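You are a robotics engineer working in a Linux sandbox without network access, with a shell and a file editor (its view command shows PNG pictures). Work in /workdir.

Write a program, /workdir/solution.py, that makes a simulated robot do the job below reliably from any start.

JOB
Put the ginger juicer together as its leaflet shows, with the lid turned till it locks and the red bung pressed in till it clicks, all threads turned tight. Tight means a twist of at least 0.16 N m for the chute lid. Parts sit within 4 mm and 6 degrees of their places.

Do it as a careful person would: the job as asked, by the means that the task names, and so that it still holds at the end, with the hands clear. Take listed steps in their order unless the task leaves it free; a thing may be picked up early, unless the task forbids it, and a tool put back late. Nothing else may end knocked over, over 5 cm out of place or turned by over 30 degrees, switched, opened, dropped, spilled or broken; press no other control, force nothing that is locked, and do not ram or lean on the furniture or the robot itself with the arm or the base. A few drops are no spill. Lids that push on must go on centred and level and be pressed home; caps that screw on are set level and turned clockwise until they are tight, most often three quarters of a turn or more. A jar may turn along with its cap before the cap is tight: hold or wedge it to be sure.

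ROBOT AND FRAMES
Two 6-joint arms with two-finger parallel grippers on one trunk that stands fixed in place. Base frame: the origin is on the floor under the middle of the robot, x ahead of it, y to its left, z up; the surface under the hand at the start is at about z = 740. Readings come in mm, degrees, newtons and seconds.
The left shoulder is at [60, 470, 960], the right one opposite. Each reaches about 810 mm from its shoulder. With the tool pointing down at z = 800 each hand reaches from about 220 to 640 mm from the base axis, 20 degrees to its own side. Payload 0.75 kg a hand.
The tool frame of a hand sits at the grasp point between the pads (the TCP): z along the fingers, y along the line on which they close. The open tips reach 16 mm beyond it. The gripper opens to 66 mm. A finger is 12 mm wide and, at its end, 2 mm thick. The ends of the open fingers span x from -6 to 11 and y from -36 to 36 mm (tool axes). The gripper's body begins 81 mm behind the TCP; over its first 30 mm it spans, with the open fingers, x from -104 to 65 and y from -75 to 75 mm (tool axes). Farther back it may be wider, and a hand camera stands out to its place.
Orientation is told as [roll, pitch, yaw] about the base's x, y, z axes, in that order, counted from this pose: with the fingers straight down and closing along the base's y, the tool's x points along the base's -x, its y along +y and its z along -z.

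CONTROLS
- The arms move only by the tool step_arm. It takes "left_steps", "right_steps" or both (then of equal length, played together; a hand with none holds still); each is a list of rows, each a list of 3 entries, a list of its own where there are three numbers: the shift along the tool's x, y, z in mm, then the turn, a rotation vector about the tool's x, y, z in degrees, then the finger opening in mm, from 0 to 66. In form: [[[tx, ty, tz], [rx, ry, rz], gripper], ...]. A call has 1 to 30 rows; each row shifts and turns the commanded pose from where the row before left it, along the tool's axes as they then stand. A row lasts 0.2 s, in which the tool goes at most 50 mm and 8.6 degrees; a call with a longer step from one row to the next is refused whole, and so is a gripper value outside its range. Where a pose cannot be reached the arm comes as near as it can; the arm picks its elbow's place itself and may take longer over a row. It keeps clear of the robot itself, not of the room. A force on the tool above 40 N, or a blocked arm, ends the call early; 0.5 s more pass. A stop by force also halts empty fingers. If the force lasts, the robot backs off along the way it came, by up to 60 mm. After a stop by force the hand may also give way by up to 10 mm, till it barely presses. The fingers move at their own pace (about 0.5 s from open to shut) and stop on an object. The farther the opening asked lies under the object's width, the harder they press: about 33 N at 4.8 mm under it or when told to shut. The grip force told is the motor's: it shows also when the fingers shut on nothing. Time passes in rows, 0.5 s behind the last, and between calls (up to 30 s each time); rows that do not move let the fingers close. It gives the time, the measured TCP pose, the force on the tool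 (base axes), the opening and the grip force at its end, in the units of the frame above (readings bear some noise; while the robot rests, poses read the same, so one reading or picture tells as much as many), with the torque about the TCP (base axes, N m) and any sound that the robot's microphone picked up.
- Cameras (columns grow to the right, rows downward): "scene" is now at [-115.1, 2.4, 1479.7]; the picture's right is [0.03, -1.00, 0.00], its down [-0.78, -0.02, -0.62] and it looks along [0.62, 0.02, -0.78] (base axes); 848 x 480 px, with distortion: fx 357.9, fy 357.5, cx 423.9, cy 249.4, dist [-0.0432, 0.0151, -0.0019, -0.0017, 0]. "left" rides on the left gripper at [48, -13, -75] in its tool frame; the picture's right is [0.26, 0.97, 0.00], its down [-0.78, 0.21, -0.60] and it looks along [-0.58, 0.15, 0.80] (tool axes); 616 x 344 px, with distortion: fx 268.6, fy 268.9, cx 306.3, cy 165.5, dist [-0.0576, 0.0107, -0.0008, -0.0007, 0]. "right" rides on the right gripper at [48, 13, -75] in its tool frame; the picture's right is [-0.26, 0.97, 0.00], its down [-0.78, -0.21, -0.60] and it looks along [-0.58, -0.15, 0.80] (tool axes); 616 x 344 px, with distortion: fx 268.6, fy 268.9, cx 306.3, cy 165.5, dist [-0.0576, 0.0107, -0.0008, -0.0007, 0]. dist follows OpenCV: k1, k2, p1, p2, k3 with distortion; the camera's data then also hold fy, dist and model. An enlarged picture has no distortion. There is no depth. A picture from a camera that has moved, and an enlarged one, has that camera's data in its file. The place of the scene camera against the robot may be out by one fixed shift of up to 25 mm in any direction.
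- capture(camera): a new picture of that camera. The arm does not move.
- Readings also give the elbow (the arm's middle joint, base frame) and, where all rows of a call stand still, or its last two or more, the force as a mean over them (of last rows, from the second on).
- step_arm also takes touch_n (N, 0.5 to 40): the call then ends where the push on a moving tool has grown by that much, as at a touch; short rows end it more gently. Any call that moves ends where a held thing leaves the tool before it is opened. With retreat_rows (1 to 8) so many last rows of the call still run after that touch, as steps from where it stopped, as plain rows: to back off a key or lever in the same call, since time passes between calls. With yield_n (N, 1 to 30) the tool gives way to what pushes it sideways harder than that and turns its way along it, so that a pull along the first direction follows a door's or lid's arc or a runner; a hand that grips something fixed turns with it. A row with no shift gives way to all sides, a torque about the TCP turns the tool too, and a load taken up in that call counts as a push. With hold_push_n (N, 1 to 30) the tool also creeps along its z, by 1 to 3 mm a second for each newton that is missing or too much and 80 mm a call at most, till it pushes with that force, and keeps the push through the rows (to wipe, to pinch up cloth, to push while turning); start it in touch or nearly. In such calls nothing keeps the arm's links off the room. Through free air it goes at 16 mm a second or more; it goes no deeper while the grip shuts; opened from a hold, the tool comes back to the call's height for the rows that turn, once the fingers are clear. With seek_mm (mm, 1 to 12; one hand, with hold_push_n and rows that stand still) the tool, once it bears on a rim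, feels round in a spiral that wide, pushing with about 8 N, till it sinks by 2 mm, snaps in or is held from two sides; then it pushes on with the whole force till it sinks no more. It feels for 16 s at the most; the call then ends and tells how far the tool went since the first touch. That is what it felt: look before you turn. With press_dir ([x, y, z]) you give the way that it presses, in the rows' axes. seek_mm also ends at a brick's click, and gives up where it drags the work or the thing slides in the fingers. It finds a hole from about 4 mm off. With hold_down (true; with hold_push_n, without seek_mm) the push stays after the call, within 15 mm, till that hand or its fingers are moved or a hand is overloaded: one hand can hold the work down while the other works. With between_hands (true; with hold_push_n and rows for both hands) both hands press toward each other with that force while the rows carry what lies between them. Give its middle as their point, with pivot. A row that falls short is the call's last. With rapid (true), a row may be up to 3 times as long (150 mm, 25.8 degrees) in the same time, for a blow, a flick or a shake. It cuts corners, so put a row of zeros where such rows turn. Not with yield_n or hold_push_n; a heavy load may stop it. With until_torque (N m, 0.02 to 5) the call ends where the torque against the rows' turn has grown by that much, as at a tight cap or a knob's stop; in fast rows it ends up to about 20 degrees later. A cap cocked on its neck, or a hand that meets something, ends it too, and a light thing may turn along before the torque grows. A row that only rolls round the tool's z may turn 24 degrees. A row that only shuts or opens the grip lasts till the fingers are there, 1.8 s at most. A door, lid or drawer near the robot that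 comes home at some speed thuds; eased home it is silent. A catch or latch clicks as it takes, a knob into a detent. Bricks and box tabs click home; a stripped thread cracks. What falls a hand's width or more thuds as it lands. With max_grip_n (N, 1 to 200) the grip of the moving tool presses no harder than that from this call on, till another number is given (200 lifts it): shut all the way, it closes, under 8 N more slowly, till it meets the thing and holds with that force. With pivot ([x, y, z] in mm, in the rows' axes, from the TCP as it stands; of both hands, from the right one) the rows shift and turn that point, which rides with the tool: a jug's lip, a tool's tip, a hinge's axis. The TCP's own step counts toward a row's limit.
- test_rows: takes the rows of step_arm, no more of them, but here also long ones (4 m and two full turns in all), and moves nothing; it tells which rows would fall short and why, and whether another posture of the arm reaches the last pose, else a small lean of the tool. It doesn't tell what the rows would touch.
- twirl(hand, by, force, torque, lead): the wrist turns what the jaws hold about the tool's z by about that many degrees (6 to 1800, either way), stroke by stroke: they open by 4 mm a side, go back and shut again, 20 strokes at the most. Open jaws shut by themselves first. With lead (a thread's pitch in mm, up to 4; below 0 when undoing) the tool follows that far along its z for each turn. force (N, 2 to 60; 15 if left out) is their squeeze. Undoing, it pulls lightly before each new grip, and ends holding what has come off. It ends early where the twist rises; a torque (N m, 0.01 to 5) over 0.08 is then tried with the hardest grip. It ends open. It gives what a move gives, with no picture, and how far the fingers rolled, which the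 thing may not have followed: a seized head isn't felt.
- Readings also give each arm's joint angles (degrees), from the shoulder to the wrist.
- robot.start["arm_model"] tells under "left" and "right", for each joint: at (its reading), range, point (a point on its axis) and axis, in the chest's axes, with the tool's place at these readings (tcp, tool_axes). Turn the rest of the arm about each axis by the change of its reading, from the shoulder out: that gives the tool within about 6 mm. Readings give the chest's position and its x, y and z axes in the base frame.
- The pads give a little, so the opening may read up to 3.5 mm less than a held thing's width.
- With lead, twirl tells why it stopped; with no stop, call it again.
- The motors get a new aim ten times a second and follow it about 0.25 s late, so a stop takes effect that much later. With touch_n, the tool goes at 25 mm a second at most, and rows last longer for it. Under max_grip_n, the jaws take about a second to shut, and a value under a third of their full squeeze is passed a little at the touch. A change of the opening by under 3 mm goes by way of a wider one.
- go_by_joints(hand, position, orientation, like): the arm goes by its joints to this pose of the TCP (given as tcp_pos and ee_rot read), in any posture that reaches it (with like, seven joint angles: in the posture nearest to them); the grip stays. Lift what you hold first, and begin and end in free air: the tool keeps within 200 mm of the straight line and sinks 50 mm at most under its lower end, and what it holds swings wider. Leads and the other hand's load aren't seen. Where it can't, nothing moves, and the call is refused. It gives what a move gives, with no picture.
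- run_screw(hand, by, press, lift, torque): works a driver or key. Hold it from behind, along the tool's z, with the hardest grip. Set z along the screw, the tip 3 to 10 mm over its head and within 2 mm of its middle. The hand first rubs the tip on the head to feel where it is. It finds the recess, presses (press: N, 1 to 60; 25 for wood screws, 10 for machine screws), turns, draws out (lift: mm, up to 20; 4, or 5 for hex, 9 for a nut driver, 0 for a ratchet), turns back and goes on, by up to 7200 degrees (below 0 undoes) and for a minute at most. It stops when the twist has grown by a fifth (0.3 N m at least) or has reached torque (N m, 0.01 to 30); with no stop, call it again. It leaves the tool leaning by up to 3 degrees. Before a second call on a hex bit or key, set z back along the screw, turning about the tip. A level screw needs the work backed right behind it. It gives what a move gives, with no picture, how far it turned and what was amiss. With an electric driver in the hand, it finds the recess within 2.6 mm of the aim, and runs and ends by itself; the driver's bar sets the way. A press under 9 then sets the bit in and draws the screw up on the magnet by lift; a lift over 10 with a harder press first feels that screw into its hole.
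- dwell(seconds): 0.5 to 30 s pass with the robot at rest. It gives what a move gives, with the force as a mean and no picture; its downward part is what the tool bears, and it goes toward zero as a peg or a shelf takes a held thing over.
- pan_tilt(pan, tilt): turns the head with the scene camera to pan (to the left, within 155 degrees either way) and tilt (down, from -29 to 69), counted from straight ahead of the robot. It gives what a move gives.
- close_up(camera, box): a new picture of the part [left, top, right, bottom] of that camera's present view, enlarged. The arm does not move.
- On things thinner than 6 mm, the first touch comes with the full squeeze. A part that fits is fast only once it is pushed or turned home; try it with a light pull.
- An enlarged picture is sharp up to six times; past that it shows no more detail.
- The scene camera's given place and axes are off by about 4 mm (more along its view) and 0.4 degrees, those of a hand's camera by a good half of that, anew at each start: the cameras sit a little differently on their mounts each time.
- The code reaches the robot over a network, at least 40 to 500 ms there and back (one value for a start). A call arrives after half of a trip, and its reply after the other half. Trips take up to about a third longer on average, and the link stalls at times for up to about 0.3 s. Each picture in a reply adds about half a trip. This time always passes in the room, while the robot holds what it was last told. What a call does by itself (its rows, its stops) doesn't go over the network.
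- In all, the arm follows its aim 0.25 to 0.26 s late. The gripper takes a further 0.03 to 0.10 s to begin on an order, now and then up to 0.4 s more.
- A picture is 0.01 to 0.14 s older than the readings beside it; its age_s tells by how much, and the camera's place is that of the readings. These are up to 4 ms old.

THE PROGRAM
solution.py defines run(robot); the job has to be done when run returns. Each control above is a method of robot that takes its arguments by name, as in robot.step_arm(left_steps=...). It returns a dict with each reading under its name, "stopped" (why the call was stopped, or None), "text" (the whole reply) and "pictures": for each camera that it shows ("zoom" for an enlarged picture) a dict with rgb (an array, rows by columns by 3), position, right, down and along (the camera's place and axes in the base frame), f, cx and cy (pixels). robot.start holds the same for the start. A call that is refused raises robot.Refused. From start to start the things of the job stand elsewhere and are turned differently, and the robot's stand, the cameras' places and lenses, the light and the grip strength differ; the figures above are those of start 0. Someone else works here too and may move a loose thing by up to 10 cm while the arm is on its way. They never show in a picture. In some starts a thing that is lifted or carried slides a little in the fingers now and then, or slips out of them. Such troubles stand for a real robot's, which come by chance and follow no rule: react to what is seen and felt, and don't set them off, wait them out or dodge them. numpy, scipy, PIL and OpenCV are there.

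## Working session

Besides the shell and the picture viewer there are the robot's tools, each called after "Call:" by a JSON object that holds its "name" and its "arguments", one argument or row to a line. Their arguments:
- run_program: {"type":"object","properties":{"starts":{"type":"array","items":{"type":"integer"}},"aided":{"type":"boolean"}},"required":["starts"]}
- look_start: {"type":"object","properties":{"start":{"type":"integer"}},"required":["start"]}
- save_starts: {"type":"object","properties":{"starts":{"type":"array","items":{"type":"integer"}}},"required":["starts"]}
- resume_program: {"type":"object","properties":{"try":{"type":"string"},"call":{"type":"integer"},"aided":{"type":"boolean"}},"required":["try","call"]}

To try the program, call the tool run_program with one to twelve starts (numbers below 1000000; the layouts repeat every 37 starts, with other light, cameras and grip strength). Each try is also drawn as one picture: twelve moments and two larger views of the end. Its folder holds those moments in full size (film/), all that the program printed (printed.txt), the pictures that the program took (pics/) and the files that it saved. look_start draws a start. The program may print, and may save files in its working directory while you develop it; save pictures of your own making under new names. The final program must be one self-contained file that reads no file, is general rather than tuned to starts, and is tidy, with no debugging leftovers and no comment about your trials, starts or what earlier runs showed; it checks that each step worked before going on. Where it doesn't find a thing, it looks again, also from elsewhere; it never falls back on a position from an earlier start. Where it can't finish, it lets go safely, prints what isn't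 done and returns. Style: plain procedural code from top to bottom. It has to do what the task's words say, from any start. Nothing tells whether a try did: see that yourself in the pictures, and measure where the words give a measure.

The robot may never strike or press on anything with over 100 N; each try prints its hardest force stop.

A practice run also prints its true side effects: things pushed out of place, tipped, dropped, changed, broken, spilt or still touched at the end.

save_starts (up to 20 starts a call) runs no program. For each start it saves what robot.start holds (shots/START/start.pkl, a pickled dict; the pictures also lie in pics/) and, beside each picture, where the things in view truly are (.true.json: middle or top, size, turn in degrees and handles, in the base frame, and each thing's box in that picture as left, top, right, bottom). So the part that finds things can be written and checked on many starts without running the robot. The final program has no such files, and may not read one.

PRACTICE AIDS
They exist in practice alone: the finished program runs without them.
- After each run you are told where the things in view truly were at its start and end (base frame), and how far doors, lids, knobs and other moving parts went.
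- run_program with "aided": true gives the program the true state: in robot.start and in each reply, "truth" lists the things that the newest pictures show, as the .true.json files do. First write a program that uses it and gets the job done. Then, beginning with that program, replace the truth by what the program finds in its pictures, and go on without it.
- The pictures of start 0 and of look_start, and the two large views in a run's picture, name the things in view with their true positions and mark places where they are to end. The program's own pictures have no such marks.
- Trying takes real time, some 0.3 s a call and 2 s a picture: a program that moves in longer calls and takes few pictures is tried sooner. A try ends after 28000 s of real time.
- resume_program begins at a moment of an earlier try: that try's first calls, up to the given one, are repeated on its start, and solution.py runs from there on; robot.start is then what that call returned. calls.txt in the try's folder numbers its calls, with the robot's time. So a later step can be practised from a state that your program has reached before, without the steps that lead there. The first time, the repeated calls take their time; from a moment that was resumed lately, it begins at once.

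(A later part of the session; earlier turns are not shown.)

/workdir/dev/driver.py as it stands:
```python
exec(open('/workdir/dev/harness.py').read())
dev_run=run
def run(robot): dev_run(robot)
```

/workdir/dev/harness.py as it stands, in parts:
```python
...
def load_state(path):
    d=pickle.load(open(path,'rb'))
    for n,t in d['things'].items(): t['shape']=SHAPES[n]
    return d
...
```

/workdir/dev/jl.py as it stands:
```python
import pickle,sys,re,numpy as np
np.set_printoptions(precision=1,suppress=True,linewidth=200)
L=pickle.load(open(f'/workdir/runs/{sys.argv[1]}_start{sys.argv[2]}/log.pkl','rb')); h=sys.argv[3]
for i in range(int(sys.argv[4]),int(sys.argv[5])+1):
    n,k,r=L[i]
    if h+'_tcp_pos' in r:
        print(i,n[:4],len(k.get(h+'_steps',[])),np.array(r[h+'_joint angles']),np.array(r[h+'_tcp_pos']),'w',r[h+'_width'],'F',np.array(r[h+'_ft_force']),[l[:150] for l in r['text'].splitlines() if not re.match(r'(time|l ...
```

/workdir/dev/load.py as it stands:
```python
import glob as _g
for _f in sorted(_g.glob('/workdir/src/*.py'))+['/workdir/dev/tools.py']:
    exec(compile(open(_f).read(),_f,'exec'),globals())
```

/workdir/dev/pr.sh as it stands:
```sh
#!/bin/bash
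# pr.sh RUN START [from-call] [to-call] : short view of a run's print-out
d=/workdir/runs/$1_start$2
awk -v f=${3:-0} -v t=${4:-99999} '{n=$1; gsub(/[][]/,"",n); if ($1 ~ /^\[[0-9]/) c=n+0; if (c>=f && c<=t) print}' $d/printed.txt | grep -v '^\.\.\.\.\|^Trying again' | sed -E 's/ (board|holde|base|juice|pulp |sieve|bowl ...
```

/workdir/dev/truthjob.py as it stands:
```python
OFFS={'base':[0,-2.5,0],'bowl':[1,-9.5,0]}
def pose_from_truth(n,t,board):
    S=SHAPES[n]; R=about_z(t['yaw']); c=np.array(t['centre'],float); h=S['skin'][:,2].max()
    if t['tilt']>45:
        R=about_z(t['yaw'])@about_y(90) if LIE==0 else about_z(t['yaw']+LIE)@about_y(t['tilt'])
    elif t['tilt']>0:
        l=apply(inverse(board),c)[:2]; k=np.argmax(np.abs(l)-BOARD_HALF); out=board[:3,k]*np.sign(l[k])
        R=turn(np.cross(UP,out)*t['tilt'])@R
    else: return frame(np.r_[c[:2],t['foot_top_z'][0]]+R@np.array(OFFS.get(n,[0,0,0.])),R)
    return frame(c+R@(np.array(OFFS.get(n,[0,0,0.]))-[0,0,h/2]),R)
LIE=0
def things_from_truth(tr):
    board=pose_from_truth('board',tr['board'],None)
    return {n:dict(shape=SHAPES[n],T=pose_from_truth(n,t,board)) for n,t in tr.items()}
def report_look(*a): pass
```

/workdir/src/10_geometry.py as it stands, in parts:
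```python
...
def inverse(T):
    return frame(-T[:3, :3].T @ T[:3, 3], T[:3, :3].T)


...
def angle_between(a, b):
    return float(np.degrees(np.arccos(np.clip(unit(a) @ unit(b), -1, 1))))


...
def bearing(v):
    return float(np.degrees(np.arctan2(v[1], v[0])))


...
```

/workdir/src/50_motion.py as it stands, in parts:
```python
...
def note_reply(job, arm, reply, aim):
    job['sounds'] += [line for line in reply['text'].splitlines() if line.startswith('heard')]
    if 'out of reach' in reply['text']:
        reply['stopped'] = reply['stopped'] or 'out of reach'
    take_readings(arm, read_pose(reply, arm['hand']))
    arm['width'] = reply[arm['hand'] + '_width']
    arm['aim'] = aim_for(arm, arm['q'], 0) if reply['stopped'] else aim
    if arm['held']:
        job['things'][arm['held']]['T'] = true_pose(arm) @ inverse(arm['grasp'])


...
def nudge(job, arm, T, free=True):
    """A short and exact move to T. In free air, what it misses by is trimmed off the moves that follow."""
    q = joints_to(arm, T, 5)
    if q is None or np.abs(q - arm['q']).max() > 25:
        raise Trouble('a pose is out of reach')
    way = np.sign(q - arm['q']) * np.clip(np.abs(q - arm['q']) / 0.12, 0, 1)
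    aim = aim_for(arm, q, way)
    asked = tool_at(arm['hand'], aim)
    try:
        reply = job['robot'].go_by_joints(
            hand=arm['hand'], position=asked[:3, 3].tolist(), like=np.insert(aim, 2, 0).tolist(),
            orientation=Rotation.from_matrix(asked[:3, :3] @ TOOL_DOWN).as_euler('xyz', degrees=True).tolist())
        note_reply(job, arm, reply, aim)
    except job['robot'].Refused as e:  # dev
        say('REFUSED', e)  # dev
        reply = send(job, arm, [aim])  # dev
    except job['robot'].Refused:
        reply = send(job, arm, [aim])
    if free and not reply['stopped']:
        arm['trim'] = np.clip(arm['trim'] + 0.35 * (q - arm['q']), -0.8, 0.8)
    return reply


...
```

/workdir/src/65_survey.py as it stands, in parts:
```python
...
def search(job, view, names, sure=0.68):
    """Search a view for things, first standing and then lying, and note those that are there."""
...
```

```bash
cd /workdir; cat runs/016_start2/solution.py; grep -v '^\.\.\.' runs/016_start2/printed.txt | sed -E 's/ +/ /g' | cut -c1-150 | head -40; cat runs/017_start2/solution.py;  grep -v '^\.\.\.' runs/017_start2/printed.txt | sed -E 's/ +/ /g' | cut -c1-150 | head -30
```

```text
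exec(open('/workdir/dev/harness.py').read())
def run(robot):
    job=truth_job(robot,start_no()); rng=np.random.default_rng(1); D=[]
    try:
        park(job,job['arms']['left']); arm=job['arms']['right']; h='right'
        for P,tilt in (([505,22,990],37),([420,-330,900],22)):
            az=bearing(np.array(P)-SHOULDER[h]); T0=frame(P,about_z(az)@about_y(-tilt)@TOOL_DOWN)
            travel(job,arm,joints_to(arm,T0)); q0=arm['q'].copy()
            # staircase
            centre=q0-SAG*weight_torques(h,q0)
            for a in (1.6,0.6,0,-0.4,-0.7,-1,-1.3,-1.6,-2,-0.6,0,0.4,0.7,1,1.3,1.6,2):
                send(job,arm,[centre+a*STICTION]); print('stair',a,((arm['q']-q0)/STICTION).round(2),last_force(h)[0])
            for mode in ('glide','dither2','dither1'):
                for k in range(8):
                    T=raised(T0,1,rng.normal(size=3)*3); q=joints_to(arm,T)
                    if mode=='glide': glide(job,arm,T)
                    else:
                        c=q-SAG*weight_torques(h,q)
                        A=np.repeat([1.45,-1.3,1.15,-1.0,0.85,-0.7,0],2) if mode=='dither2' else np.array([1.7,-1.6,1.5,-1.4,1.3,-1.2,1.1,-1.0,0.9,-0.8,0.7,0])
                        send(job,arm,[c+a*STICTION for a in A])
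                        if k<2: arm['aim']=arm['aim']+(arm['q']-q)*(1 if k==0 else 0.5)
                    print(mode,(arm['q']-q).round(2),miss(arm,T,PAD).round(1))
    finally:
        job['robot'].save(); print('.'*1500)
stair 1.6 [1.18 0.81 0.11 2.15 0.51 0.63] [1.8, 1.6, 3.0]
stair 0.6 [ 1.53 1.09 -0.54 1.59 2.29 1.59] [-10.6, -11.7, -2.8]
stair 0 [ 1.51 1.02 -0.33 1.59 1.21 1.57] [-7.3, -8.0, -3.9]
stair -0.4 [ 1.28 0.98 -1.53 1.43 0.64 1.11] [-7.9, -8.3, -5.0]
stair -0.7 [ 1.08 0.86 -1.29 1.28 -0.83 0.67] [13.6, 16.3, 3.4]
stair -1 [ 0.28 1.02 -1.87 0.77 0.68 0.11] [-3.8, -3.8, -5.2]
stair -1.3 [-0.2 1.04 -3.41 1.02 2.39 -0.29] [-1.4, -0.3, -3.9]
stair -1.6 [-0.33 0.61 -2.34 0.6 -2.04 -0.94] [16.6, 18.0, 2.4]
stair -2 [-0.19 0.65 -3.27 -0.14 0.84 -0.43] [-0.5, 0.3, -6.4]
stair -0.6 [-0.3 0.64 -1.51 0.16 0.1 -0.25] [15.6, 15.7, 3.8]
stair 0 [ 0.61 0.41 -0.81 1.52 -0.07 0.27] [4.3, 5.4, 0.6]
stair 0.4 [ 0.89 0.36 -0.25 0.98 1.36 1.17] [-0.4, -0.9, -1.5]
stair 0.7 [ 1.07 0.56 -0.63 0.89 2.43 1.32] [-7.4, -7.0, -3.4]
stair 1 [ 1.36 0.42 -0.16 1.4 1.51 1.18] [-8.0, -7.5, -1.1]
stair 1.3 [1.6 0.42 0.78 1.28 0.33 1.38] [5.6, 5.2, 4.8]
stair 1.6 [1.95 0.63 0.72 1.39 3.09 1.95] [-6.2, -7.4, 0.1]
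stair 2 [1.78 0.61 0.88 3.31 2.86 1.58] [-0.2, -0.9, 3.9]
glide [ 0.07 -0.11 -0.03 0.17 0.54 0.25] [-2. -0.3 0.4]
glide [ 0.34 0.69 -0.05 0.04 -0.24 0.47] [-2.4 3.6 -7.2]
glide [-0.14 0.56 -0.32 0.28 0.16 -0.06] [ 1. -0.1 -4.5]
glide [ 0.04 0.44 -0.02 0.09 -0.02 0.11] [-0.4 0.7 -5. ]
glide [-0.04 0.64 -0.89 0.06 0.55 -0.09] [ 1.1 0.6 -2.1]
glide [ 0.08 -0.42 1.22 -0.04 -0.7 0.07] [-1.7 -0.6 -2.6]
glide [-0.1 0.1 0.01 0.27 -0.11 -0.19] [ 0.5 -0. -1. ]
glide [ 0.03 -1.24 1.48 -0.06 -0.74 -0.04] [-1.8 -1.7 5.1]
dither2 [ 0.11 -0.11 -0.19 0.04 0.1 -0.2 ] [-0.8 1.1 2.4]
dither2 [ 0.02 0.5 -1.24 -0.17 0.25 0.4 ] [2.2 2. 2.9]
dither2 [ 0.11 0.1 0.62 -0.07 -0.02 0.1 ] [-2. -0.6 -5.7]
dither2 [ 0.06 -0.52 0.19 -0.1 -0.07 0.16] [-0.7 -0.1 4.8]
dither2 [-0.01 -0.05 1.1 -0.1 -0.55 0.03] [-0.9 -1.5 -6.3]
dither2 [-0.07 -0.53 0.81 -0. -0.28 0.01] [-0.6 -1.8 0.7]
dither2 [-0.18 -0.4 0.27 -0.12 -0.47 0.06] [ 2.1 -1.3 3.6]
dither2 [-0. -0.02 -0.25 -0.18 0.07 0.16] [0.8 0. 1.9]
dither1 [-0.03 -0.06 -0.5 -0.05 0.66 0.22] [ 0. -0.8 2.9]
dither1 [ 0.24 0.54 -0.06 -0.09 -0.38 0.14] [-1. 2.8 -5. ]
dither1 [-0.01 0.33 0.52 -0.22 -0.36 0.1 ] [ 0.3 -0.8 -7. ]
dither1 [-0.15 0.38 0.36 0.28 -0.35 -0.48] [ 0.7 -0.6 -6.4]
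dither1 [-0.09 -0.39 0.33 -0.04 0.26 -0.07] [-0.4 -2.2 1.5]
dither1 [-0.11 0.23 1.15 0.15 -0.78 -0.52] [-0.2 -1.4 -9.4]
dither1 [-0.25 -0.98 1.68 0.01 -0.8 -0.15] [ 0.2 -4.1 0.8]
exec(open('/workdir/dev/harness.py').read())
def run(robot):
    job=truth_job(robot,start_no()); R=job['robot']
    def show(tag,r):
        T=read_pose(r,'right'); print(tag,(T[:3,3]-P0).round(1),(joints_for('right',T,200)-q0).round(2),r['right_ft_force'],round(r['time'],1))
    try:
        park(job,job['arms']['left']); arm=job['arms']['right']; h='right'
        P,tilt=[420,-330,900],22
        az=bearing(np.array(P)-SHOULDER[h]); T0=frame(P,about_z(az)@about_y(-tilt)@TOOL_DOWN)
        travel(job,arm,joints_to(arm,T0)); q0=arm['q'].copy(); P0=tool_at(h,q0)[:3,3]
        Z=[[0,0,0],[0,0,0],66]
        for k in range(7): show('zero',R.step_arm(right_steps=[Z]))
        for k in range(3): show('dwell',R.dwell(seconds=1))
        for k in range(10): show('tiny',R.step_arm(right_steps=[[[0,0.01*(-1)**k,0],[0,0,0],66]]))
        for k in range(12): show('y.5',R.step_arm(right_steps=[[[0,0.5,0],[0,0,0],66]]))
        for k in range(10): show('pm8',R.step_arm(right_steps=[[[0,8*(-1)**(k+1),0],[0,0,0],66]]))
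        for k in range(8): show('loop',R.step_arm(right_steps=[[[0,8,0],[0,0,0],66],Z,Z,[[0,-8,0],[0,0,0],66]]))
        for k in range(6): show('loop0',R.step_arm(right_steps=[[[0,8,0],[0,0,0],66],Z,Z,[[0,-8,0],[0,0,0],66],Z,Z,Z]))
        from devlib import rpy
        for k in range(8): show('joints',R.go_by_joints(hand='right',position=(P0+[0,6*(k%2),0]).tolist(),orientation=rpy(T0[:3,:3]).tolist()))
    finally:
        job['robot'].save(); print('.'*1500)
zero [-0.1 -0.1 -0.1] [-0.01 -0.01 0.04 0.01 -0.03 -0.02] [8.9, 4.3, -2.2] 9.4
zero [-0.2 -0.1 -0.2] [-0. -0.01 0.06 0. -0.05 -0.01] [9.0, 4.4, -1.8] 10.1
zero [-0.3 -0.2 -0.2] [-0.01 -0.03 0.09 0.01 -0.06 -0.02] [9.4, 3.9, -1.6] 10.9
zero [-0.4 -0.3 -0.2] [-0.02 -0.06 0.12 0.02 -0.06 -0.04] [7.9, 3.1, -1.6] 11.7
zero [-0.5 -0.3 -0.2] [ 0.05 -0.07 0.14 -0.22 -0.07 0.22] [8.4, 3.1, -1.2] 12.4
zero [-0.5 -0.4 -0.2] [ 0.03 -0.08 0.15 -0.2 -0.07 0.2 ] [7.6, 3.4, -1.7] 13.2
zero [-0.7 -0.2 -0.3] [ 0.08 -0.08 0.18 -0.24 -0.09 0.27] [7.7, 2.7, -2.3] 14.0
dwell [-0.8 -0.3 -0.3] [ 0.07 -0.11 0.21 -0.23 -0.1 0.25] [7.3, 3.0, -2.3] 15.5
dwell [-0.9 -0.4 -0.3] [ 0.06 -0.13 0.23 -0.22 -0.11 0.24] [6.4, 2.8, -2.4] 17.1
dwell [-1. -0.4 -0.3] [ 0.06 -0.14 0.25 -0.23 -0.11 0.25] [5.8, 2.5, -2.0] 18.6
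tiny [-1.1 -0.5 -0.3] [ 0.05 -0.2 0.36 -0.22 -0.26 0.23] [5.5, 2.4, -2.3] 19.4
tiny [-1.1 -0.5 -0.3] [ 0.05 -0.2 0.36 -0.22 -0.26 0.23] [6.0, 1.9, -1.4] 20.2
tiny [-1.1 -0.5 -0.2] [ 0.05 -0.21 0.35 -0.22 -0.24 0.23] [4.8, 2.6, -1.4] 20.9
tiny [-1.2 -0.6 -0.2] [ 0.04 -0.24 0.38 -0.21 -0.24 0.22] [5.3, 1.8, -1.1] 21.7
tiny [-1.2 -0.6 -0.2] [ 0.04 -0.24 0.38 -0.21 -0.24 0.22] [5.1, 2.7, -2.2] 22.5
tiny [-1.2 -0.6 -0.2] [ 0.04 -0.24 0.38 -0.21 -0.24 0.22] [5.0, 2.0, -1.4] 23.3
tiny [-1.2 -0.6 -0.1] [ 0.04 -0.25 0.37 -0.21 -0.22 0.22] [4.3, 2.0, -1.6] 24.0
tiny [-1.2 -0.7 -0.1] [ 0.02 -0.25 0.38 -0.2 -0.22 0.19] [4.4, 2.2, -1.9] 24.8
tiny [-1.2 -0.7 -0.1] [ 0.02 -0.25 0.38 -0.2 -0.22 0.19] [4.4, 2.1, -2.3] 25.6
tiny [-1.3 -0.9 0.1] [-0. -0.3 0.4 -0.18 -0.19 0.15] [3.6, 2.1, -1.8] 26.3
y.5 [-1.3 -0.9 0.1] [-0. -0.3 0.4 -0.18 -0.19 0.15] [5.4, 2.4, -2.9] 27.1
y.5 [-1.3 -1. 0.1] [-0.02 -0.31 0.4 -0.17 -0.19 0.12] [5.2, 1.6, -1.5] 27.9
y.5 [-1.4 -1. 0.1] [-0.01 -0.33 0.42 -0.18 -0.2 0.13] [3.9, 0.7, -0.1] 28.6
y.5 [-1.4 -1. 0.2] [-0.01 -0.34 0.41 -0.17 -0.18 0.13] [4.4, 0.8, 0.0] 29.4
y.5 [-1.4 -1. 0.2] [-0.01 -0.34 0.41 -0.17 -0.18 0.13] [4.3, 1.2, -1.2] 30.2
y.5 [-1.6 -0.7 0.1] [ 0.05 -0.34 0.44 -0.22 -0.2 0.23] [7.6, 2.4, -1.0] 30.9
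y.5 [-1.7 -0.3 0. ] [ 0.13 -0.32 0.44 -0.27 -0.22 0.35] [6.6, 2.6, -0.6] 31.7
y.5 [-1.7 -0.3 0. ] [ 0.13 -0.32 0.44 -0.27 -0.22 0.35] [7.2, 2.5, -0.6] 32.5
y.5 [-2. -0.1 -0.1] [ 0.18 -0.34 0.49 -0.31 -0.25 0.43] [7.5, 3.2, -0.9] 33.2
y.5 [-2.2 0.2 -0.1] [ 0.25 -0.35 0.5 -0.35 -0.25 0.53] [7.9, 2.4, -0.6] 34.0
```

```bash
cd /workdir; cat > dev/gbj.py <<'EOF'
import pickle,sys,re,glob,numpy as np
np.set_printoptions(precision=1,suppress=True,linewidth=200)
ok=[]
for d in sorted(glob.glob('/workdir/runs/02[0-9]_start*')):
    try: L=pickle.load(open(d+'/log.pkl','rb')); P=open(d+'/printed.txt').read()
    except Exception: continue
    last={}
    off=0
    m=re.search(r'state(\d+)\.pkl',open(d+'/solution.py').read()); off=int(m[1]) if m else 0
    ref={int(x)-off for x in re.findall(r'\[(\d+)\] REFUSED',P)}
    seen=set()
    for i,(n,k,r) in enumerate(L):
        if n=='go_by_joints':
            q=np.delete(r[k['hand']+'_joint angles'],2); like=np.delete(k['like'],2)
            if np.abs(q-like).max()>10: print(d[-11:],i,'FLIP',k['hand'],like)
            else: ok.append((k['hand'],like))
        if i-1 in ref and n=='step_arm':
            h='left' if 'left_steps' in k else 'right'; q=np.delete(r[h+'_joint angles'],2)
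            if (i//12) not in seen: print(d[-11:],i,'REF',h,q,r[h+'_tcp_pos'])
            seen.add(i//12)
Q=np.array([q for h,q in ok]); print(len(Q)); 
u=np.unique((Q/12).round(),axis=0,return_index=True)[1]
for i in u:
    if Q[i,2]<50 or abs(Q[i,5])>150 : print('ok',ok[i][0],Q[i])
EOF
python dev/gbj.py
```

```text
/020_start2 6 FLIP left [ -0.8  30.7  99.6 -25.8  78.4 -26.5]
/020_start2 16 REF left [ 42.6  48.6  38.4  19.8  60.2 147.5] [514.4, -27.8, 971.3]
/020_start2 24 REF left [ 42.6  48.6  39.1  20.   60.1 147.3] [513.2, -27.1, 967.5]
/020_start2 39 FLIP left [-52.   45.3  72.4  21.8  97.   33.3]
/021_start2 5 FLIP left [-52.1  45.2  72.4  21.7  97.1  33.4]
/021_start2 25 REF left [  46.3   46.1   43.1  -15.5   53.9 -153.5] [558.7, 10.0, 974.8]
/021_start2 42 FLIP left [-22.   11.5 127.5  -3.7  60.2   0.1]
/021_start2 52 REF left [  49.9   46.2   44.4  -19.7   51.1 -147.7] [539.5, -17.3, 974.2]
/022_start2 5 FLIP left [-22.1  11.5 127.5  -3.5  59.9  -0.4]
/022_start2 15 REF left [ 42.6  42.3  52.1  11.6  42.3 165. ] [543.5, -11.8, 975.9]
/028_start0 42 FLIP left [ -57.2   39.4   69.9   -5.7   44.  -161.9]
/028_start0 43 FLIP left [ -57.2   41.8   70.9   -5.3   44.4 -161.6]
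/028_start0 44 FLIP left [ -57.3   39.8   69.9   -5.3   44.  -162.2]
/028_start2 124 REF left [  47.3   58.4   21.9  -17.4   75.2 -144.4] [552.7, 21.7, 943.8]
/028_start2 132 REF left [  47.3   58.4   22.3  -17.3   74.3 -144.6] [553.0, 18.9, 942.5]
/028_start2 191 FLIP left [  0.2  32.  103.1 -29.1  73.4 -28.4]
/028_start2 199 REF left [ 43.8  48.   39.   15.8  58.1 155.1] [516.5, -31.1, 975.1]
/028_start2 224 REF left [  48.1   45.1   46.1  -21.6   52.5 -145. ] [552.4, 7.9, 973.9]
/028_start2 229 REF left [  47.8   46.4   44.9  -21.    53.  -145.6] [555.9, 8.4, 965.2]
/028_start2 248 FLIP left [-22.4  -2.2 143.7  -2.1  34.9  -1.3]
/028_start2 251 FLIP left [-22.4   2.  144.9  -2.8  30.4  -0.9]
/028_start2 252 FLIP left [-22.5   1.9 144.8  -2.7  30.8  -1. ]
/028_start2 260 FLIP left [-55.9  53.8  52.9   0.1  94.2   9. ]
/028_start2 261 FLIP left [-55.9  54.   52.7   0.   94.2   9.4]
/028_start2 262 FLIP left [-55.9  54.1  52.8  -0.   93.8   9.4]
/028_start7 43 FLIP left [ -57.1   39.1   71.7  -12.9   45.  -161.8]
/028_start7 44 FLIP left [ -57.2   40.7   72.7  -12.3   45.1 -162. ]
/028_start7 45 FLIP left [ -57.2   38.7   71.8  -12.3   45.  -162.3]
/028_start7 61 FLIP left [ -52.6   43.7   61.7  -19.9   55.  -140.5]
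/028_start7 63 FLIP left [ -52.4   46.1   61.   -19.5   55.7 -140. ]
/028_start7 65 FLIP left [ -52.5   46.8   62.1  -20.4   52.5 -139.3]
/028_start7 66 FLIP left [ -52.5   47.    63.   -20.    52.9 -139.2]
/028_start7 67 FLIP left [ -52.5   46.8   62.2  -20.2   52.4 -139.2]
/028_start7 74 FLIP left [ -31.6   36.5   76.   -14.8   45.1 -155.1]
/028_start7 77 FLIP left [ -31.6   38.1   76.3  -14.7   44.4 -155.5]
/028_start7 79 FLIP left [ -31.6   39.6   75.9  -14.8   43.3 -155. ]
/028_start7 80 FLIP left [ -31.6   39.7   75.9  -14.9   42.8 -154.7]
/028_start7 81 FLIP left [ -31.5   39.9   76.8  -15.    42.5 -154.5]
/029_start2 5 FLIP left [-44.8   0.2  73.4  -0.4  70.4 135.2]
/029_start2 7 FLIP left [-45.    0.2  73.2   0.1  70.5 144.9]
/029_start2 9 FLIP left [-44.9   0.1  73.2  -0.   70.8 149.9]
/029_start2 11 FLIP left [-45.    0.1  72.8   0.2  71.2 153.7]
/029_start2 13 FLIP left [-45.    0.2  73.2   0.2  70.4 156.5]
/029_start2 15 FLIP left [-44.9   0.3  72.9  -0.5  70.7 159.9]
/029_start2 17 FLIP left [-45.    0.4  72.7   0.1  71.1 164.9]
/029_start2 20 FLIP left [ -45.     0.    73.2    0.3   70.5 -145.2]
/029_start2 22 FLIP left [ -45.    -0.    72.9   -0.1   70.7 -150.2]
/029_start2 24 FLIP left [ -45.     0.1   72.7    0.3   70.9 -154.9]
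/029_start2 26 FLIP left [ -45.     0.1   73.    -0.3   70.7 -159.8]
/029_start2 29 FLIP left [-45.3  -0.2  73.3 109.4  50.    0.8]
/029_start2 31 FLIP left [-45.1  -0.1  73.6 134.4  49.5   0.5]
/029_start2 33 FLIP left [-45.1  -0.   73.5 149.8  49.8   0.4]
/029_start2 35 FLIP left [-45.1   0.   73.2 157.2  49.6   0.9]
/029_start2 37 FLIP left [-45.1  -0.1  73.4   0.7  25.1  -0.8]
/029_start2 39 FLIP left [-44.9  -0.   73.1   0.6  18.7  -0.5]
/029_start2 41 FLIP left [-44.9   0.   73.1  -1.2  14.5   1.3]
/029_start2 43 FLIP left [-44.9   0.   73.5  -0.  100.4   0.1]
/029_start2 45 FLIP left [-45.   -0.   73.5  -0.1 106.5  -0. ]
/029_start2 47 FLIP left [-45.   -0.   73.8  -0.  110.3   0.1]
/029_start2 49 FLIP left [-45.   -0.1  73.6  -0.2 114.4   0. ]
/029_start2 51 FLIP left [-45.   -0.1  73.4   0.1 118.5   0.1]
/029_start2 53 FLIP left [-45.2  -0.   73.7  -0.1 122.4  -0.3]
/029_start2 55 FLIP left [-60.1  45.5  30.7  78.4  40.5   2.4]
/029_start2 57 FLIP left [-60.1  50.9  32.9  79.8  40.3   0.3]
/029_start2 59 FLIP left [-60.1  54.7  32.4  79.8  40.1   0.5]
/029_start2 61 FLIP left [-60.1  57.8  32.7  80.7  40.6  -0.8]
/029_start2 63 FLIP left [-60.1  61.2  30.8  78.8  40.4   1.5]
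/029_start2 65 REF left [ 60.   47.8  16.7 -75.3  40.7  -6.1] [511.7, -59.2, 1281.2]
/029_start2 67 FLIP left [-60.2  57.4  26.9  82.2  40.   -2.4]
/029_start2 69 FLIP left [-60.   62.6  25.4  82.5  40.2  -2.9]
/029_start2 71 FLIP left [-60.   65.   22.9  79.8  40.2   0.7]
/029_start2 73 FLIP left [-44.8 -35.5 148.8   0.4  40.3  -0.4]
/029_start2 75 FLIP left [-45.  -35.8 158.9  -0.3  40.1   0.6]
/029_start2 77 FLIP left [-45.1 -36.5 162.8   0.2  41.1  -0.3]
99
ok right [ 29.9  52.2  27.8  41.4  75.9 -63.2]
ok right [ 29.8  53.7  32.4  42.7  72.3 -66.3]
ok right [ 30.   54.5  26.8  41.4  76.4 -62.8]
ok right [ 29.9  54.2  31.5  42.2  72.5 -65.9]
ok right [ 35.   41.5  41.1  23.   65.4 143.9]
ok right [ 30.   51.9  28.2  41.4  75.9 -63.3]
ok right [ 35.1  42.9  41.7  22.5  65.  143.9]
ok right [ 30.9  48.7  41.3  40.6  65.5 -63.1]
ok right [ 30.9  49.   36.2  39.4  69.2 -59.9]
ok right [ 30.8  48.5  42.   41.6  64.7 -64.2]
ok right [  46.2   36.3   45.1  -18.6   60.2 -151.1]
ok right [  44.1   41.1   52.8  -11.8   52.7 -157.1]
ok right [  45.5   39.8   49.6  -15.6   57.3 -150.7]
ok right [  54.    48.5   45.2  -24.9   58.1 -132.9]
ok right [  45.3   42.3   49.   -15.    57.7 -151.1]
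ok right [  46.1   43.5   45.4  -17.7   62.3 -140.7]
ok right [ 48.4  57.9  36.9  11.6  60.9 159.2]
ok right [  55.2   53.7   46.7  -23.6   53.  -135.2]
ok right [  54.    50.5   44.   -24.8   58.6 -133.3]
ok right [  55.2   54.1   45.9  -23.7   52.6 -135. ]
```

```bash
cd /workdir; python - <<'EOF'
p='src/50_motion.py'; s=open(p).read()
s=s.replace("like=np.insert(aim, 2, 0).tolist(),","like=arm['joints'],")
s=s.replace("""    arm['width'] = reply[arm['hand'] + '_width']
""","""    arm['width'], arm['joints'] = reply[arm['hand'] + '_width'], list(reply[arm['hand'] + '_joint angles'])
""")
open(p,'w').write(s)
EOF
cp dev/driver.py solution.py; bash dev/pr.sh 028 2 268 272;  bash dev/pr.sh 028 2 296 420 | grep -v nudge | cut -c1-200; python dev/jl.py 028 2 right 372 400 | cut -c1-200 | sed -E 's/ +/ /g'
```

```text
[271] look r auger=0.13/236 all=0.44/375 shift [0. -0.5 -0.1 0. -0. -0.1] auger: e [-54. -65.2 0.1] tilt 0.5/0 foot 752.0
[271] TROUBLE the auger is not where it was ['taken']
[296] hover miss [-0.31 -0.2 -0.69]
[298] look r bowl=0.36/151 strai=0.68/119 all=0.72/713 shift [-0.1 0. 0. -0. -0.1 -0.] auger: e [-0.9 -0.3 1.] tilt 1.2/3 foot 906.0
[298] entry miss [-0.13 0.79 4.21]
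[301] look r base=0.64/86 bowl=0.34/120 all=0.75/583 shift [0. 0. -0.4 0.1 -0.2 0.1] auger: e [-0.6 -1.7 0.7] tilt 1.7/4 foot 857.0
[301] seat miss auger [1.18 -1.14 -1.14]
[305] look r bowl=0.40/336 bung=0.27/90 all=0.75/2028 shift [-0.4 0.2 0. -0.1 0. -0.] auger: e [-0. 0.9 0.4] tilt 0.3/0 foot 857.0
[305] refit auger [(99, 0.88, ([550.7, -12.3, 858.2]), 1.2), (94, 0.85, ([551. , -12.6, 858.4]), 1.6)]
[305] seated? auger [-0.05 2.18 1.01] 1.1556214837673477
[305] STEP [('mount', 'lid')] 99
[305] PLAN lid right (0, 40, 48.6, 1) tilt 37 cost 0.4 
[307] look r all=0.97/358 shift [0.3 -0. 0.3 -0. -0.1 -0.] lid: e [0.9 0. 0.6] tilt 0.0/0 foot 752.0
[309] look r all=0.96/360 shift [-0.2 0.2 -0.1 0. -0. 0.] lid: e [0.8 -0. 0.6] tilt 0.0/0 foot 752.0
[311] take miss [0.7 -0.46 1.52]
[312] width 47.4
[314] look r shift [-0. -0.2 0.1 -0. 0. 0.] lid: e [0.4 0.7 -0.7] tilt 0.3/0 foot 780.0
[318] look r bowl=0.55/245 bung=0.36/90 all=0.77/1913 shift [-0.7 0.5 -0.5 -0. -0.1 0.1] lid: e [-0.6 0.9 0.1] tilt 1.7/1 foot 950.0
[319] hover miss [0.83 0.5 0.31]
[321] look r bowl=0.62/190 strai=0.51/62 cage=0.66/201 bung=0.28/90 all=0.75/1416 shift [-0. -0.1 0.1 -0. -0. 0.] lid: e [-1.6 0.2 0.9] tilt 0.1/0 foot 921.0
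[324] hover miss [0.26 -0.49 -0.32]
[327] look r strai=0.47/47 auger=0.68/205 all=0.76/445 shift [-0.6 -0.4 0.2 0. -0.1 0.] lid: e [-0.9 -0.3 1.] tilt 0.1/0 foot 908.0
[327] seat miss lid [-0.73 -0.75 0.38]
[331] look r bowl=0.60/191 strai=0.40/35 cage=0.40/141 bung=0.28/124 auger=0.54/199 all=0.74/2126 shift [-0.1 0.4 -0. -0.1 -0. -0.] lid: e [-0.7 0.4 0.5] tilt 0.3/0 foot 908.0
[331] refit lid [(211, 0.84, ([549.5, -11.6, 907.9]), 0.3), (214, 0.85, ([549.5, -11.7, 907.9]), 0.3)]
[331] seated? lid [-0.14 -0.32 -0.12] 0.32375622740301896
[331] STEP [('fasten', 'lid')] 106
[331] STROKES right -44 85.0
[334] look r all=0.93/217 shift [-0.6 2.1 1.2 -0.4 0.3 0.2] lid: e [-0.2 2. 2.] tilt 0.4/0 foot 908.0
[341] look r all=0.90/276 shift [-0.9 1. 1.3 -0.4 0.1 0.2] lid: e [-0.3 2.1 2.3] tilt 0.4/0 foot 908.0
[345] stroke 0.0 47.2 [0.07 0.03 0.07] [0.09 0.06 0.13] base:[552.0, -24.0, 816.0] y-54 t0 [752.0, 880.0] bowl:[556.0, -18.0, 883.0] y-56 t0 [852.0, 914.0] lid:[548.0, -24.0, 933.0] y101 t0 [907.0, 95
[348] look r bung=0.43/19 all=0.89/282 shift [-0.7 -0.4 1.8 -0.3 -0. 0.3] lid: e [-0.3 1.2 2.8] tilt 0.4/0 foot 907.0
[354] stroke 85.0 47.4 [-0.03 0.03 0.2] [0.09 0.06 0.13] base:[552.0, -24.0, 816.0] y-54 t0 [752.0, 880.0] bowl:[556.0, -17.0, 883.0] y-57 t1 [851.0, 916.0] lid:[549.0, -23.0, 932.0] y16 t1 [905.0, 95
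[357] look r bung=0.45/20 all=0.87/283 shift [-1. -0.3 2.5 -0.4 -0. 0.1] lid: e [-1.3 1.4 4.] tilt 0.6/0 foot 905.0
[362] TROUBLE a turn was stopped: stopped in row 8 (right hand): the held thing left the tool; the commanded pose is now the measured one ['stopped in row 8 (right hand): the held thing left the tool;
[371] SURVEY missing [] fix [-0.99 -12.97] lid:e5 cage:e3 bung:e3
[371] STEP [('fasten', 'lid')] 111
[371] STROKES right -44 90.0
[373] look r lid=0.29/183 bung=0.36/32 all=0.37/245 shift [-1. -0.9 -0.8 0.9 -0.2 -0.3] lid: e [-2.4 1.5 4.] tilt 0.6/0 foot 905.0
[380] look r all=0.92/278 shift [-1.3 -0.6 1.2 -0.3 -0. 0.1] lid: e [-1.4 1.3 3.] tilt 0.4/0 foot 905.0
[385] TROUBLE a turn was stopped: stopped in row 1 (right hand): the held thing left the tool; the commanded pose is now the measured one ['stopped in row 1 (right hand): the held thing left the tool;
[394] SURVEY missing [] fix [-0.99 -12.97] lid:e4 strainer:e4 cage:e4 bung:e3
[394] STEP [('fasten', 'lid')] 114
[394] STROKES right -44 90.0
[396] look r board=0.17/27 lid=0.24/178 bung=0.42/33 all=0.26/238 shift [0.9 -1.1 -1.3 0.1 -0. 0.2] lid: e [-1.5 2.1 3.] tilt 0.4/0 foot 905.0
[404] look r all=0.91/277 shift [-1. -0. 0.8 -0.2 -0.1 0.2] lid: e [-0.7 1.9 2.7] tilt 0.5/0 foot 905.0
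[409] TROUBLE a turn was stopped: stopped in row 2 (right hand): the held thing left the tool; the commanded pose is now the measured one ['stopped in row 2 (right hand): the held thing left the tool;
[418] SURVEY missing [] fix [-0.99 -12.97] lid:e4 bung:e5
[418] STEP [('fasten', 'lid')] 117
[418] STROKES right -44 90.0
[420] look r lid=0.30/184 bung=0.35/37 all=0.38/248 shift [1.1 0.8 1.1 0.9 -0.3 -0.4] lid: e [-1.7 3.1 2.7] tilt 0.5/0 foot 905.0
372 step 30 [ 29.9 58.5 0. 19.1 40.1 80.9 -59.6] [554.1 -38.9 990.1] w 65.8 F [-7.6 -4.5 -1.7] []
374 go_b 0 [ 30. 54.8 0. 27.2 40.6 76.8 -62.8] [553.1 -39.5 986.5] w 65.8 F [ 0.2 -0.3 -4.5] []
375 step 3 [ 30. 53.1 0. 35.1 42.2 71.7 -66.8] [552.9 -38.5 963.3] w 65.8 F [25.6 14.4 1.2] []
376 step 8 [ 36.1 38.6 0. 62.2 26.8 42.1 -36.6] [551. -37.3 956.2] w 65.8 F [19. 11.8 -1.5] []
377 step 8 [ 44.3 37.9 0. 63.1 -15.6 40.4 24.7] [550.4 -39.7 952.1] w 65.8 F [-8.3 -8.7 -0.1] []
378 step 8 [ 50.8 50.8 0. 39.3 -34.3 68. 59. ] [548.6 -36.6 950. ] w 65.8 F [-14.6 -18.7 -3.2] []
379 step 13 [ 29.9 53.2 0. 34.8 41.9 71.7 -66.5] [554.4 -39.1 963.5] w 65.8 F [-20.7 -11.8 -2.5] []
381 go_b 0 [ 29.9 54.4 0. 33.1 42.3 72.3 -66.3] [555.1 -37. 961.9] w 65.8 F [-21.5 -11.5 -3. ] []
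382 step 1 [ 29.9 54.4 0. 33.1 42.4 72.3 -66.3] [555.6 -37.4 961.9] w 48.2 F [-8.8 -4.3 0. ] []
383 step 8 [ 36. 38.5 0. 62.2 26.8 41.9 -37.5] [551.6 -37.5 957.2] w 47.0 F [15.3 10.1 -0.1] []
384 step 8 [ 44.4 37.9 0. 63.1 -16.1 40. 25. ] [550.9 -38.8 952.5] w 21.0 F [-11.8 -11. 1.8] []
385 step 8 [ 44.5 37.9 0. 63.1 -16.3 40.1 25.3] [550.5 -38.3 953. ] w 0.0 F [0.1 0.6 0.5] ['stopped in row 1 (right hand): the held thing left the tool; the commanded pose is now the measured o
386 step 0 [ 44.5 37.9 0. 63.1 -16.1 39.7 25.1] [549.9 -37.1 953.1] w 0.0 F [-0.7 -0.2 -1. ] []
387 step 1 [ 44.5 37.9 0. 63.2 -15.9 39.7 25. ] [549.7 -37. 953. ] w 20.0 F [1.6 1.7 0.3] []
388 step 30 [ 31.2 47.5 0. 40.8 38.5 66.2 -58. ] [553.8 -37.7 987.3] w 19.8 F [-20.1 -12. -3.7] []
389 step 5 [ 29.9 58.3 0. 20.3 40.1 80.8 -59.8] [553.4 -40. 984.6] w 20.0 F [-9.2 -5.3 -2. ] []
390 step 27 [-17.5 -34.6 0. 109.4 -0.4 105.4 -59.8] [ 219.3 -521.5 1119.6] w 20.0 F [ 5.5 -1. 5.3] []
395 step 27 [ 29.9 59.7 0. 16.6 40.1 81.2 -59.2] [556.9 -37.8 992. ] w 65.9 F [4.4 2.3 1.8] []
397 go_b 0 [ 29.8 53.8 0. 28.2 40.9 75.8 -63.3] [555. -40.2 992.8] w 65.9 F [20.7 12. 2.7] []
398 go_b 0 [ 29.9 54.8 0. 28.1 41. 76.1 -63.1] [554.2 -39.9 981.4] w 65.9 F [-20.9 -12.3 -3.4] []
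399 step 3 [ 29.9 53.7 0. 33. 41.7 72.8 -66.2] [554.9 -39.2 968.1] w 65.9 F [18.8 10.6 2.6] []
400 step 8 [ 36.1 38.9 0. 62. 26.9 42. -36.9] [551.8 -36.8 953.4] w 65.9 F [18.2 13.3 -0.9] []
```

```bash
cd /workdir; bash dev/pr.sh 028 2 178 210 | grep -v 'nudge\|REFUSED' | cut -c1-200; cat > dev/st.py <<'EOF'
exec(open('/workdir/dev/harness.py').read())
for f in sorted(glob.glob(f'/workdir/runs/{sys.argv[1]}_start{sys.argv[2]}/state*.pkl')):
    d=load_state(f); B=d['things']['base']['T']
    if any(n in d['mounted'] for n in sys.argv[3:]): print(f[-7:-4],B[:3,3].round(1),round(bearing(B[:3,0]),1),*[f"{n} {((inverse(B)@d['things'][n]['T'])[:3,3]-PARTS[n]['seat']).round(1)} t{angle_between(d['things'][n]['T'][:3,2],UP):.1f}" for n in sys.argv[3:] if n in d['mounted']])
EOF
python dev/st.py 028 2 bowl cage strainer | head -9
```

```text
[178] pinch 37.0 ['heard: snap'] bowl:[559.0, -17.0, 884.0] y-55 t2 [849.0, 919.0] bung:[508.0, 39.0, 893.0] y66 t2 [882.0, 904.0]
[182] look r bowl=0.64/955 all=0.74/2655 shift [-0.1 0.1 0.1 -0. -0.1 -0.] bung: e [-0.9 0.1 0.1] tilt 0.1/0 foot 878.0
[182] refit bung [(41, 0.74, ([504.6, 53. , 880.3]), 0.4), (37, 0.76, ([507. , 53.2, 877.8]), 0.8)]
[182] bowl:[558.0, -17.0, 883.0] y-55 t0 [852.0, 914.0] bung:[507.0, 40.0, 889.0] y65 t0 [878.0, 900.0]
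[182] STEP [('mount', 'cage')] 73
[182] PLAN cage left (37.4, 45, 4.7, 1) tilt 37 cost 2.3 
[187] look l all=0.88/458 shift [-1.2 0.6 0.4 0.3 0.3 0.3] cage: e [-2.3 0.4 -0.] tilt 0.0/0 foot 752.0
[189] look l all=0.89/442 shift [-0.3 0.1 -0.1 0. 0.1 0.1] cage: e [-2.3 0.5 -0.] tilt 0.0/0 foot 752.0
[191] take miss [1.17 0.54 0.19]
[192] width 4.2
[194] look l all=0.83/223 shift [0.3 -0.2 0.5 -0. -0.1 0.] cage: e [-1.7 0.7 1.4] tilt 0.3/0 foot 782.0
[198] look l all=0.78/1951 shift [-0.3 -0.2 -0.5 0.1 -0.2 0.1] cage: e [-0.5 0.6 0.4] tilt 0.1/0 foot 930.0
[199] hover miss [1.02 -0.63 -1.48]
[201] look l all=0.78/1864 shift [-0.2 0. 0. -0. -0.1 0.] cage: e [-0.8 1.2 0.5] tilt 0.1/0 foot 918.0
[202] hover miss [0.72 0.03 -0.14]
[204] look l base=0.59/124 pulp =0.61/34 all=0.80/610 shift [0.1 0.1 0.1 0. -0. 0.] cage: e [0.1 1.3 0.6] tilt 0.1/0 foot 907.0
[204] entry miss [1.17 -0.71 3.48]
[206] look l base=0.63/114 bowl=0.58/92 all=0.81/456 shift [0.1 0.2 -0.1 -0. -0.1 0.] cage: e [-0.4 0.9 0.9] tilt 0.1/0 foot 875.0
[206] seat miss cage [-0.44 0.85 -0.23]
[210] look l bowl=0.38/537 bung=0.24/90 all=0.72/2519 shift [0.6 0.2 -0.1 -0. -0. -0.1] cage: e [0.6 0.9 -0.] tilt 0.0/0 foot 857.0
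[210] refit cage [(181, 0.81, ([549.6, -13.3, 857.]), 0.1), (-48, 0.41, ([550.3, -12.2, 875.5]), 4.9)]
[210] seated? cage [1.8 -3.03 -0.24] 0.14159625659989514
[210] STEP [('mount', 'strainer')] 78
[210] PLAN strainer left (-32, 50.5, 3.3, 1) tilt 44 cost 2.4 
141 [550.8 -11.5 752. ] -54.2 bowl [ 0.6  1.2 -0.3] t0.2
167 [550.7 -11.4 752. ] -54.2 bowl [ 0.7  1.3 -0.3] t0.1
182 [550.7 -11.4 752. ] -54.2 bowl [-0.8  0.9  0.2] t0.0
210 [550.7 -11.4 752. ] -54.2 bowl [-0.8  1.2  0.3] t0.3 cage [ 0.8 -2.1 -0.2] t0.1
243 [550.8 -11.4 752. ] -54.2 bowl [-0.8  1.2  0.3] t0.3 cage [ 0.7 -2.1 -0.3] t0.1 strainer [ 0.9 -2.7 -0. ] t0.1
267 [550.8 -11.4 752. ] -54.2 bowl [-0.8  1.2  0.3] t0.3 cage [ 0.7 -2.1 -0.3] t0.1 strainer [ 0.9 -2.7 -0. ] t0.1
280 [550.8 -11.6 752. ] -54.0 bowl [-0.8  1.2  0.3] t0.3 cage [ 0.7 -2.1 -0.3] t0.1 strainer [ 0.9 -2.7 -0. ] t0.1
305 [550.7 -11.4 752. ] -54.1 bowl [-0.8  1.2  0.3] t0.3 cage [ 0.7 -2.1 -0.3] t0.1 strainer [ 0.8 -2.7 -0.1] t0.0
331 [550.5 -11.5 752. ] -54.2 bowl [-0.4  0.5 -0.4] t1.0 cage [ 0.7 -2.1 -0.3] t0.1 strainer [ 0.8 -2.7 -0.1] t0.0
```

View /workdir/runs/028_start2/look210.jpg

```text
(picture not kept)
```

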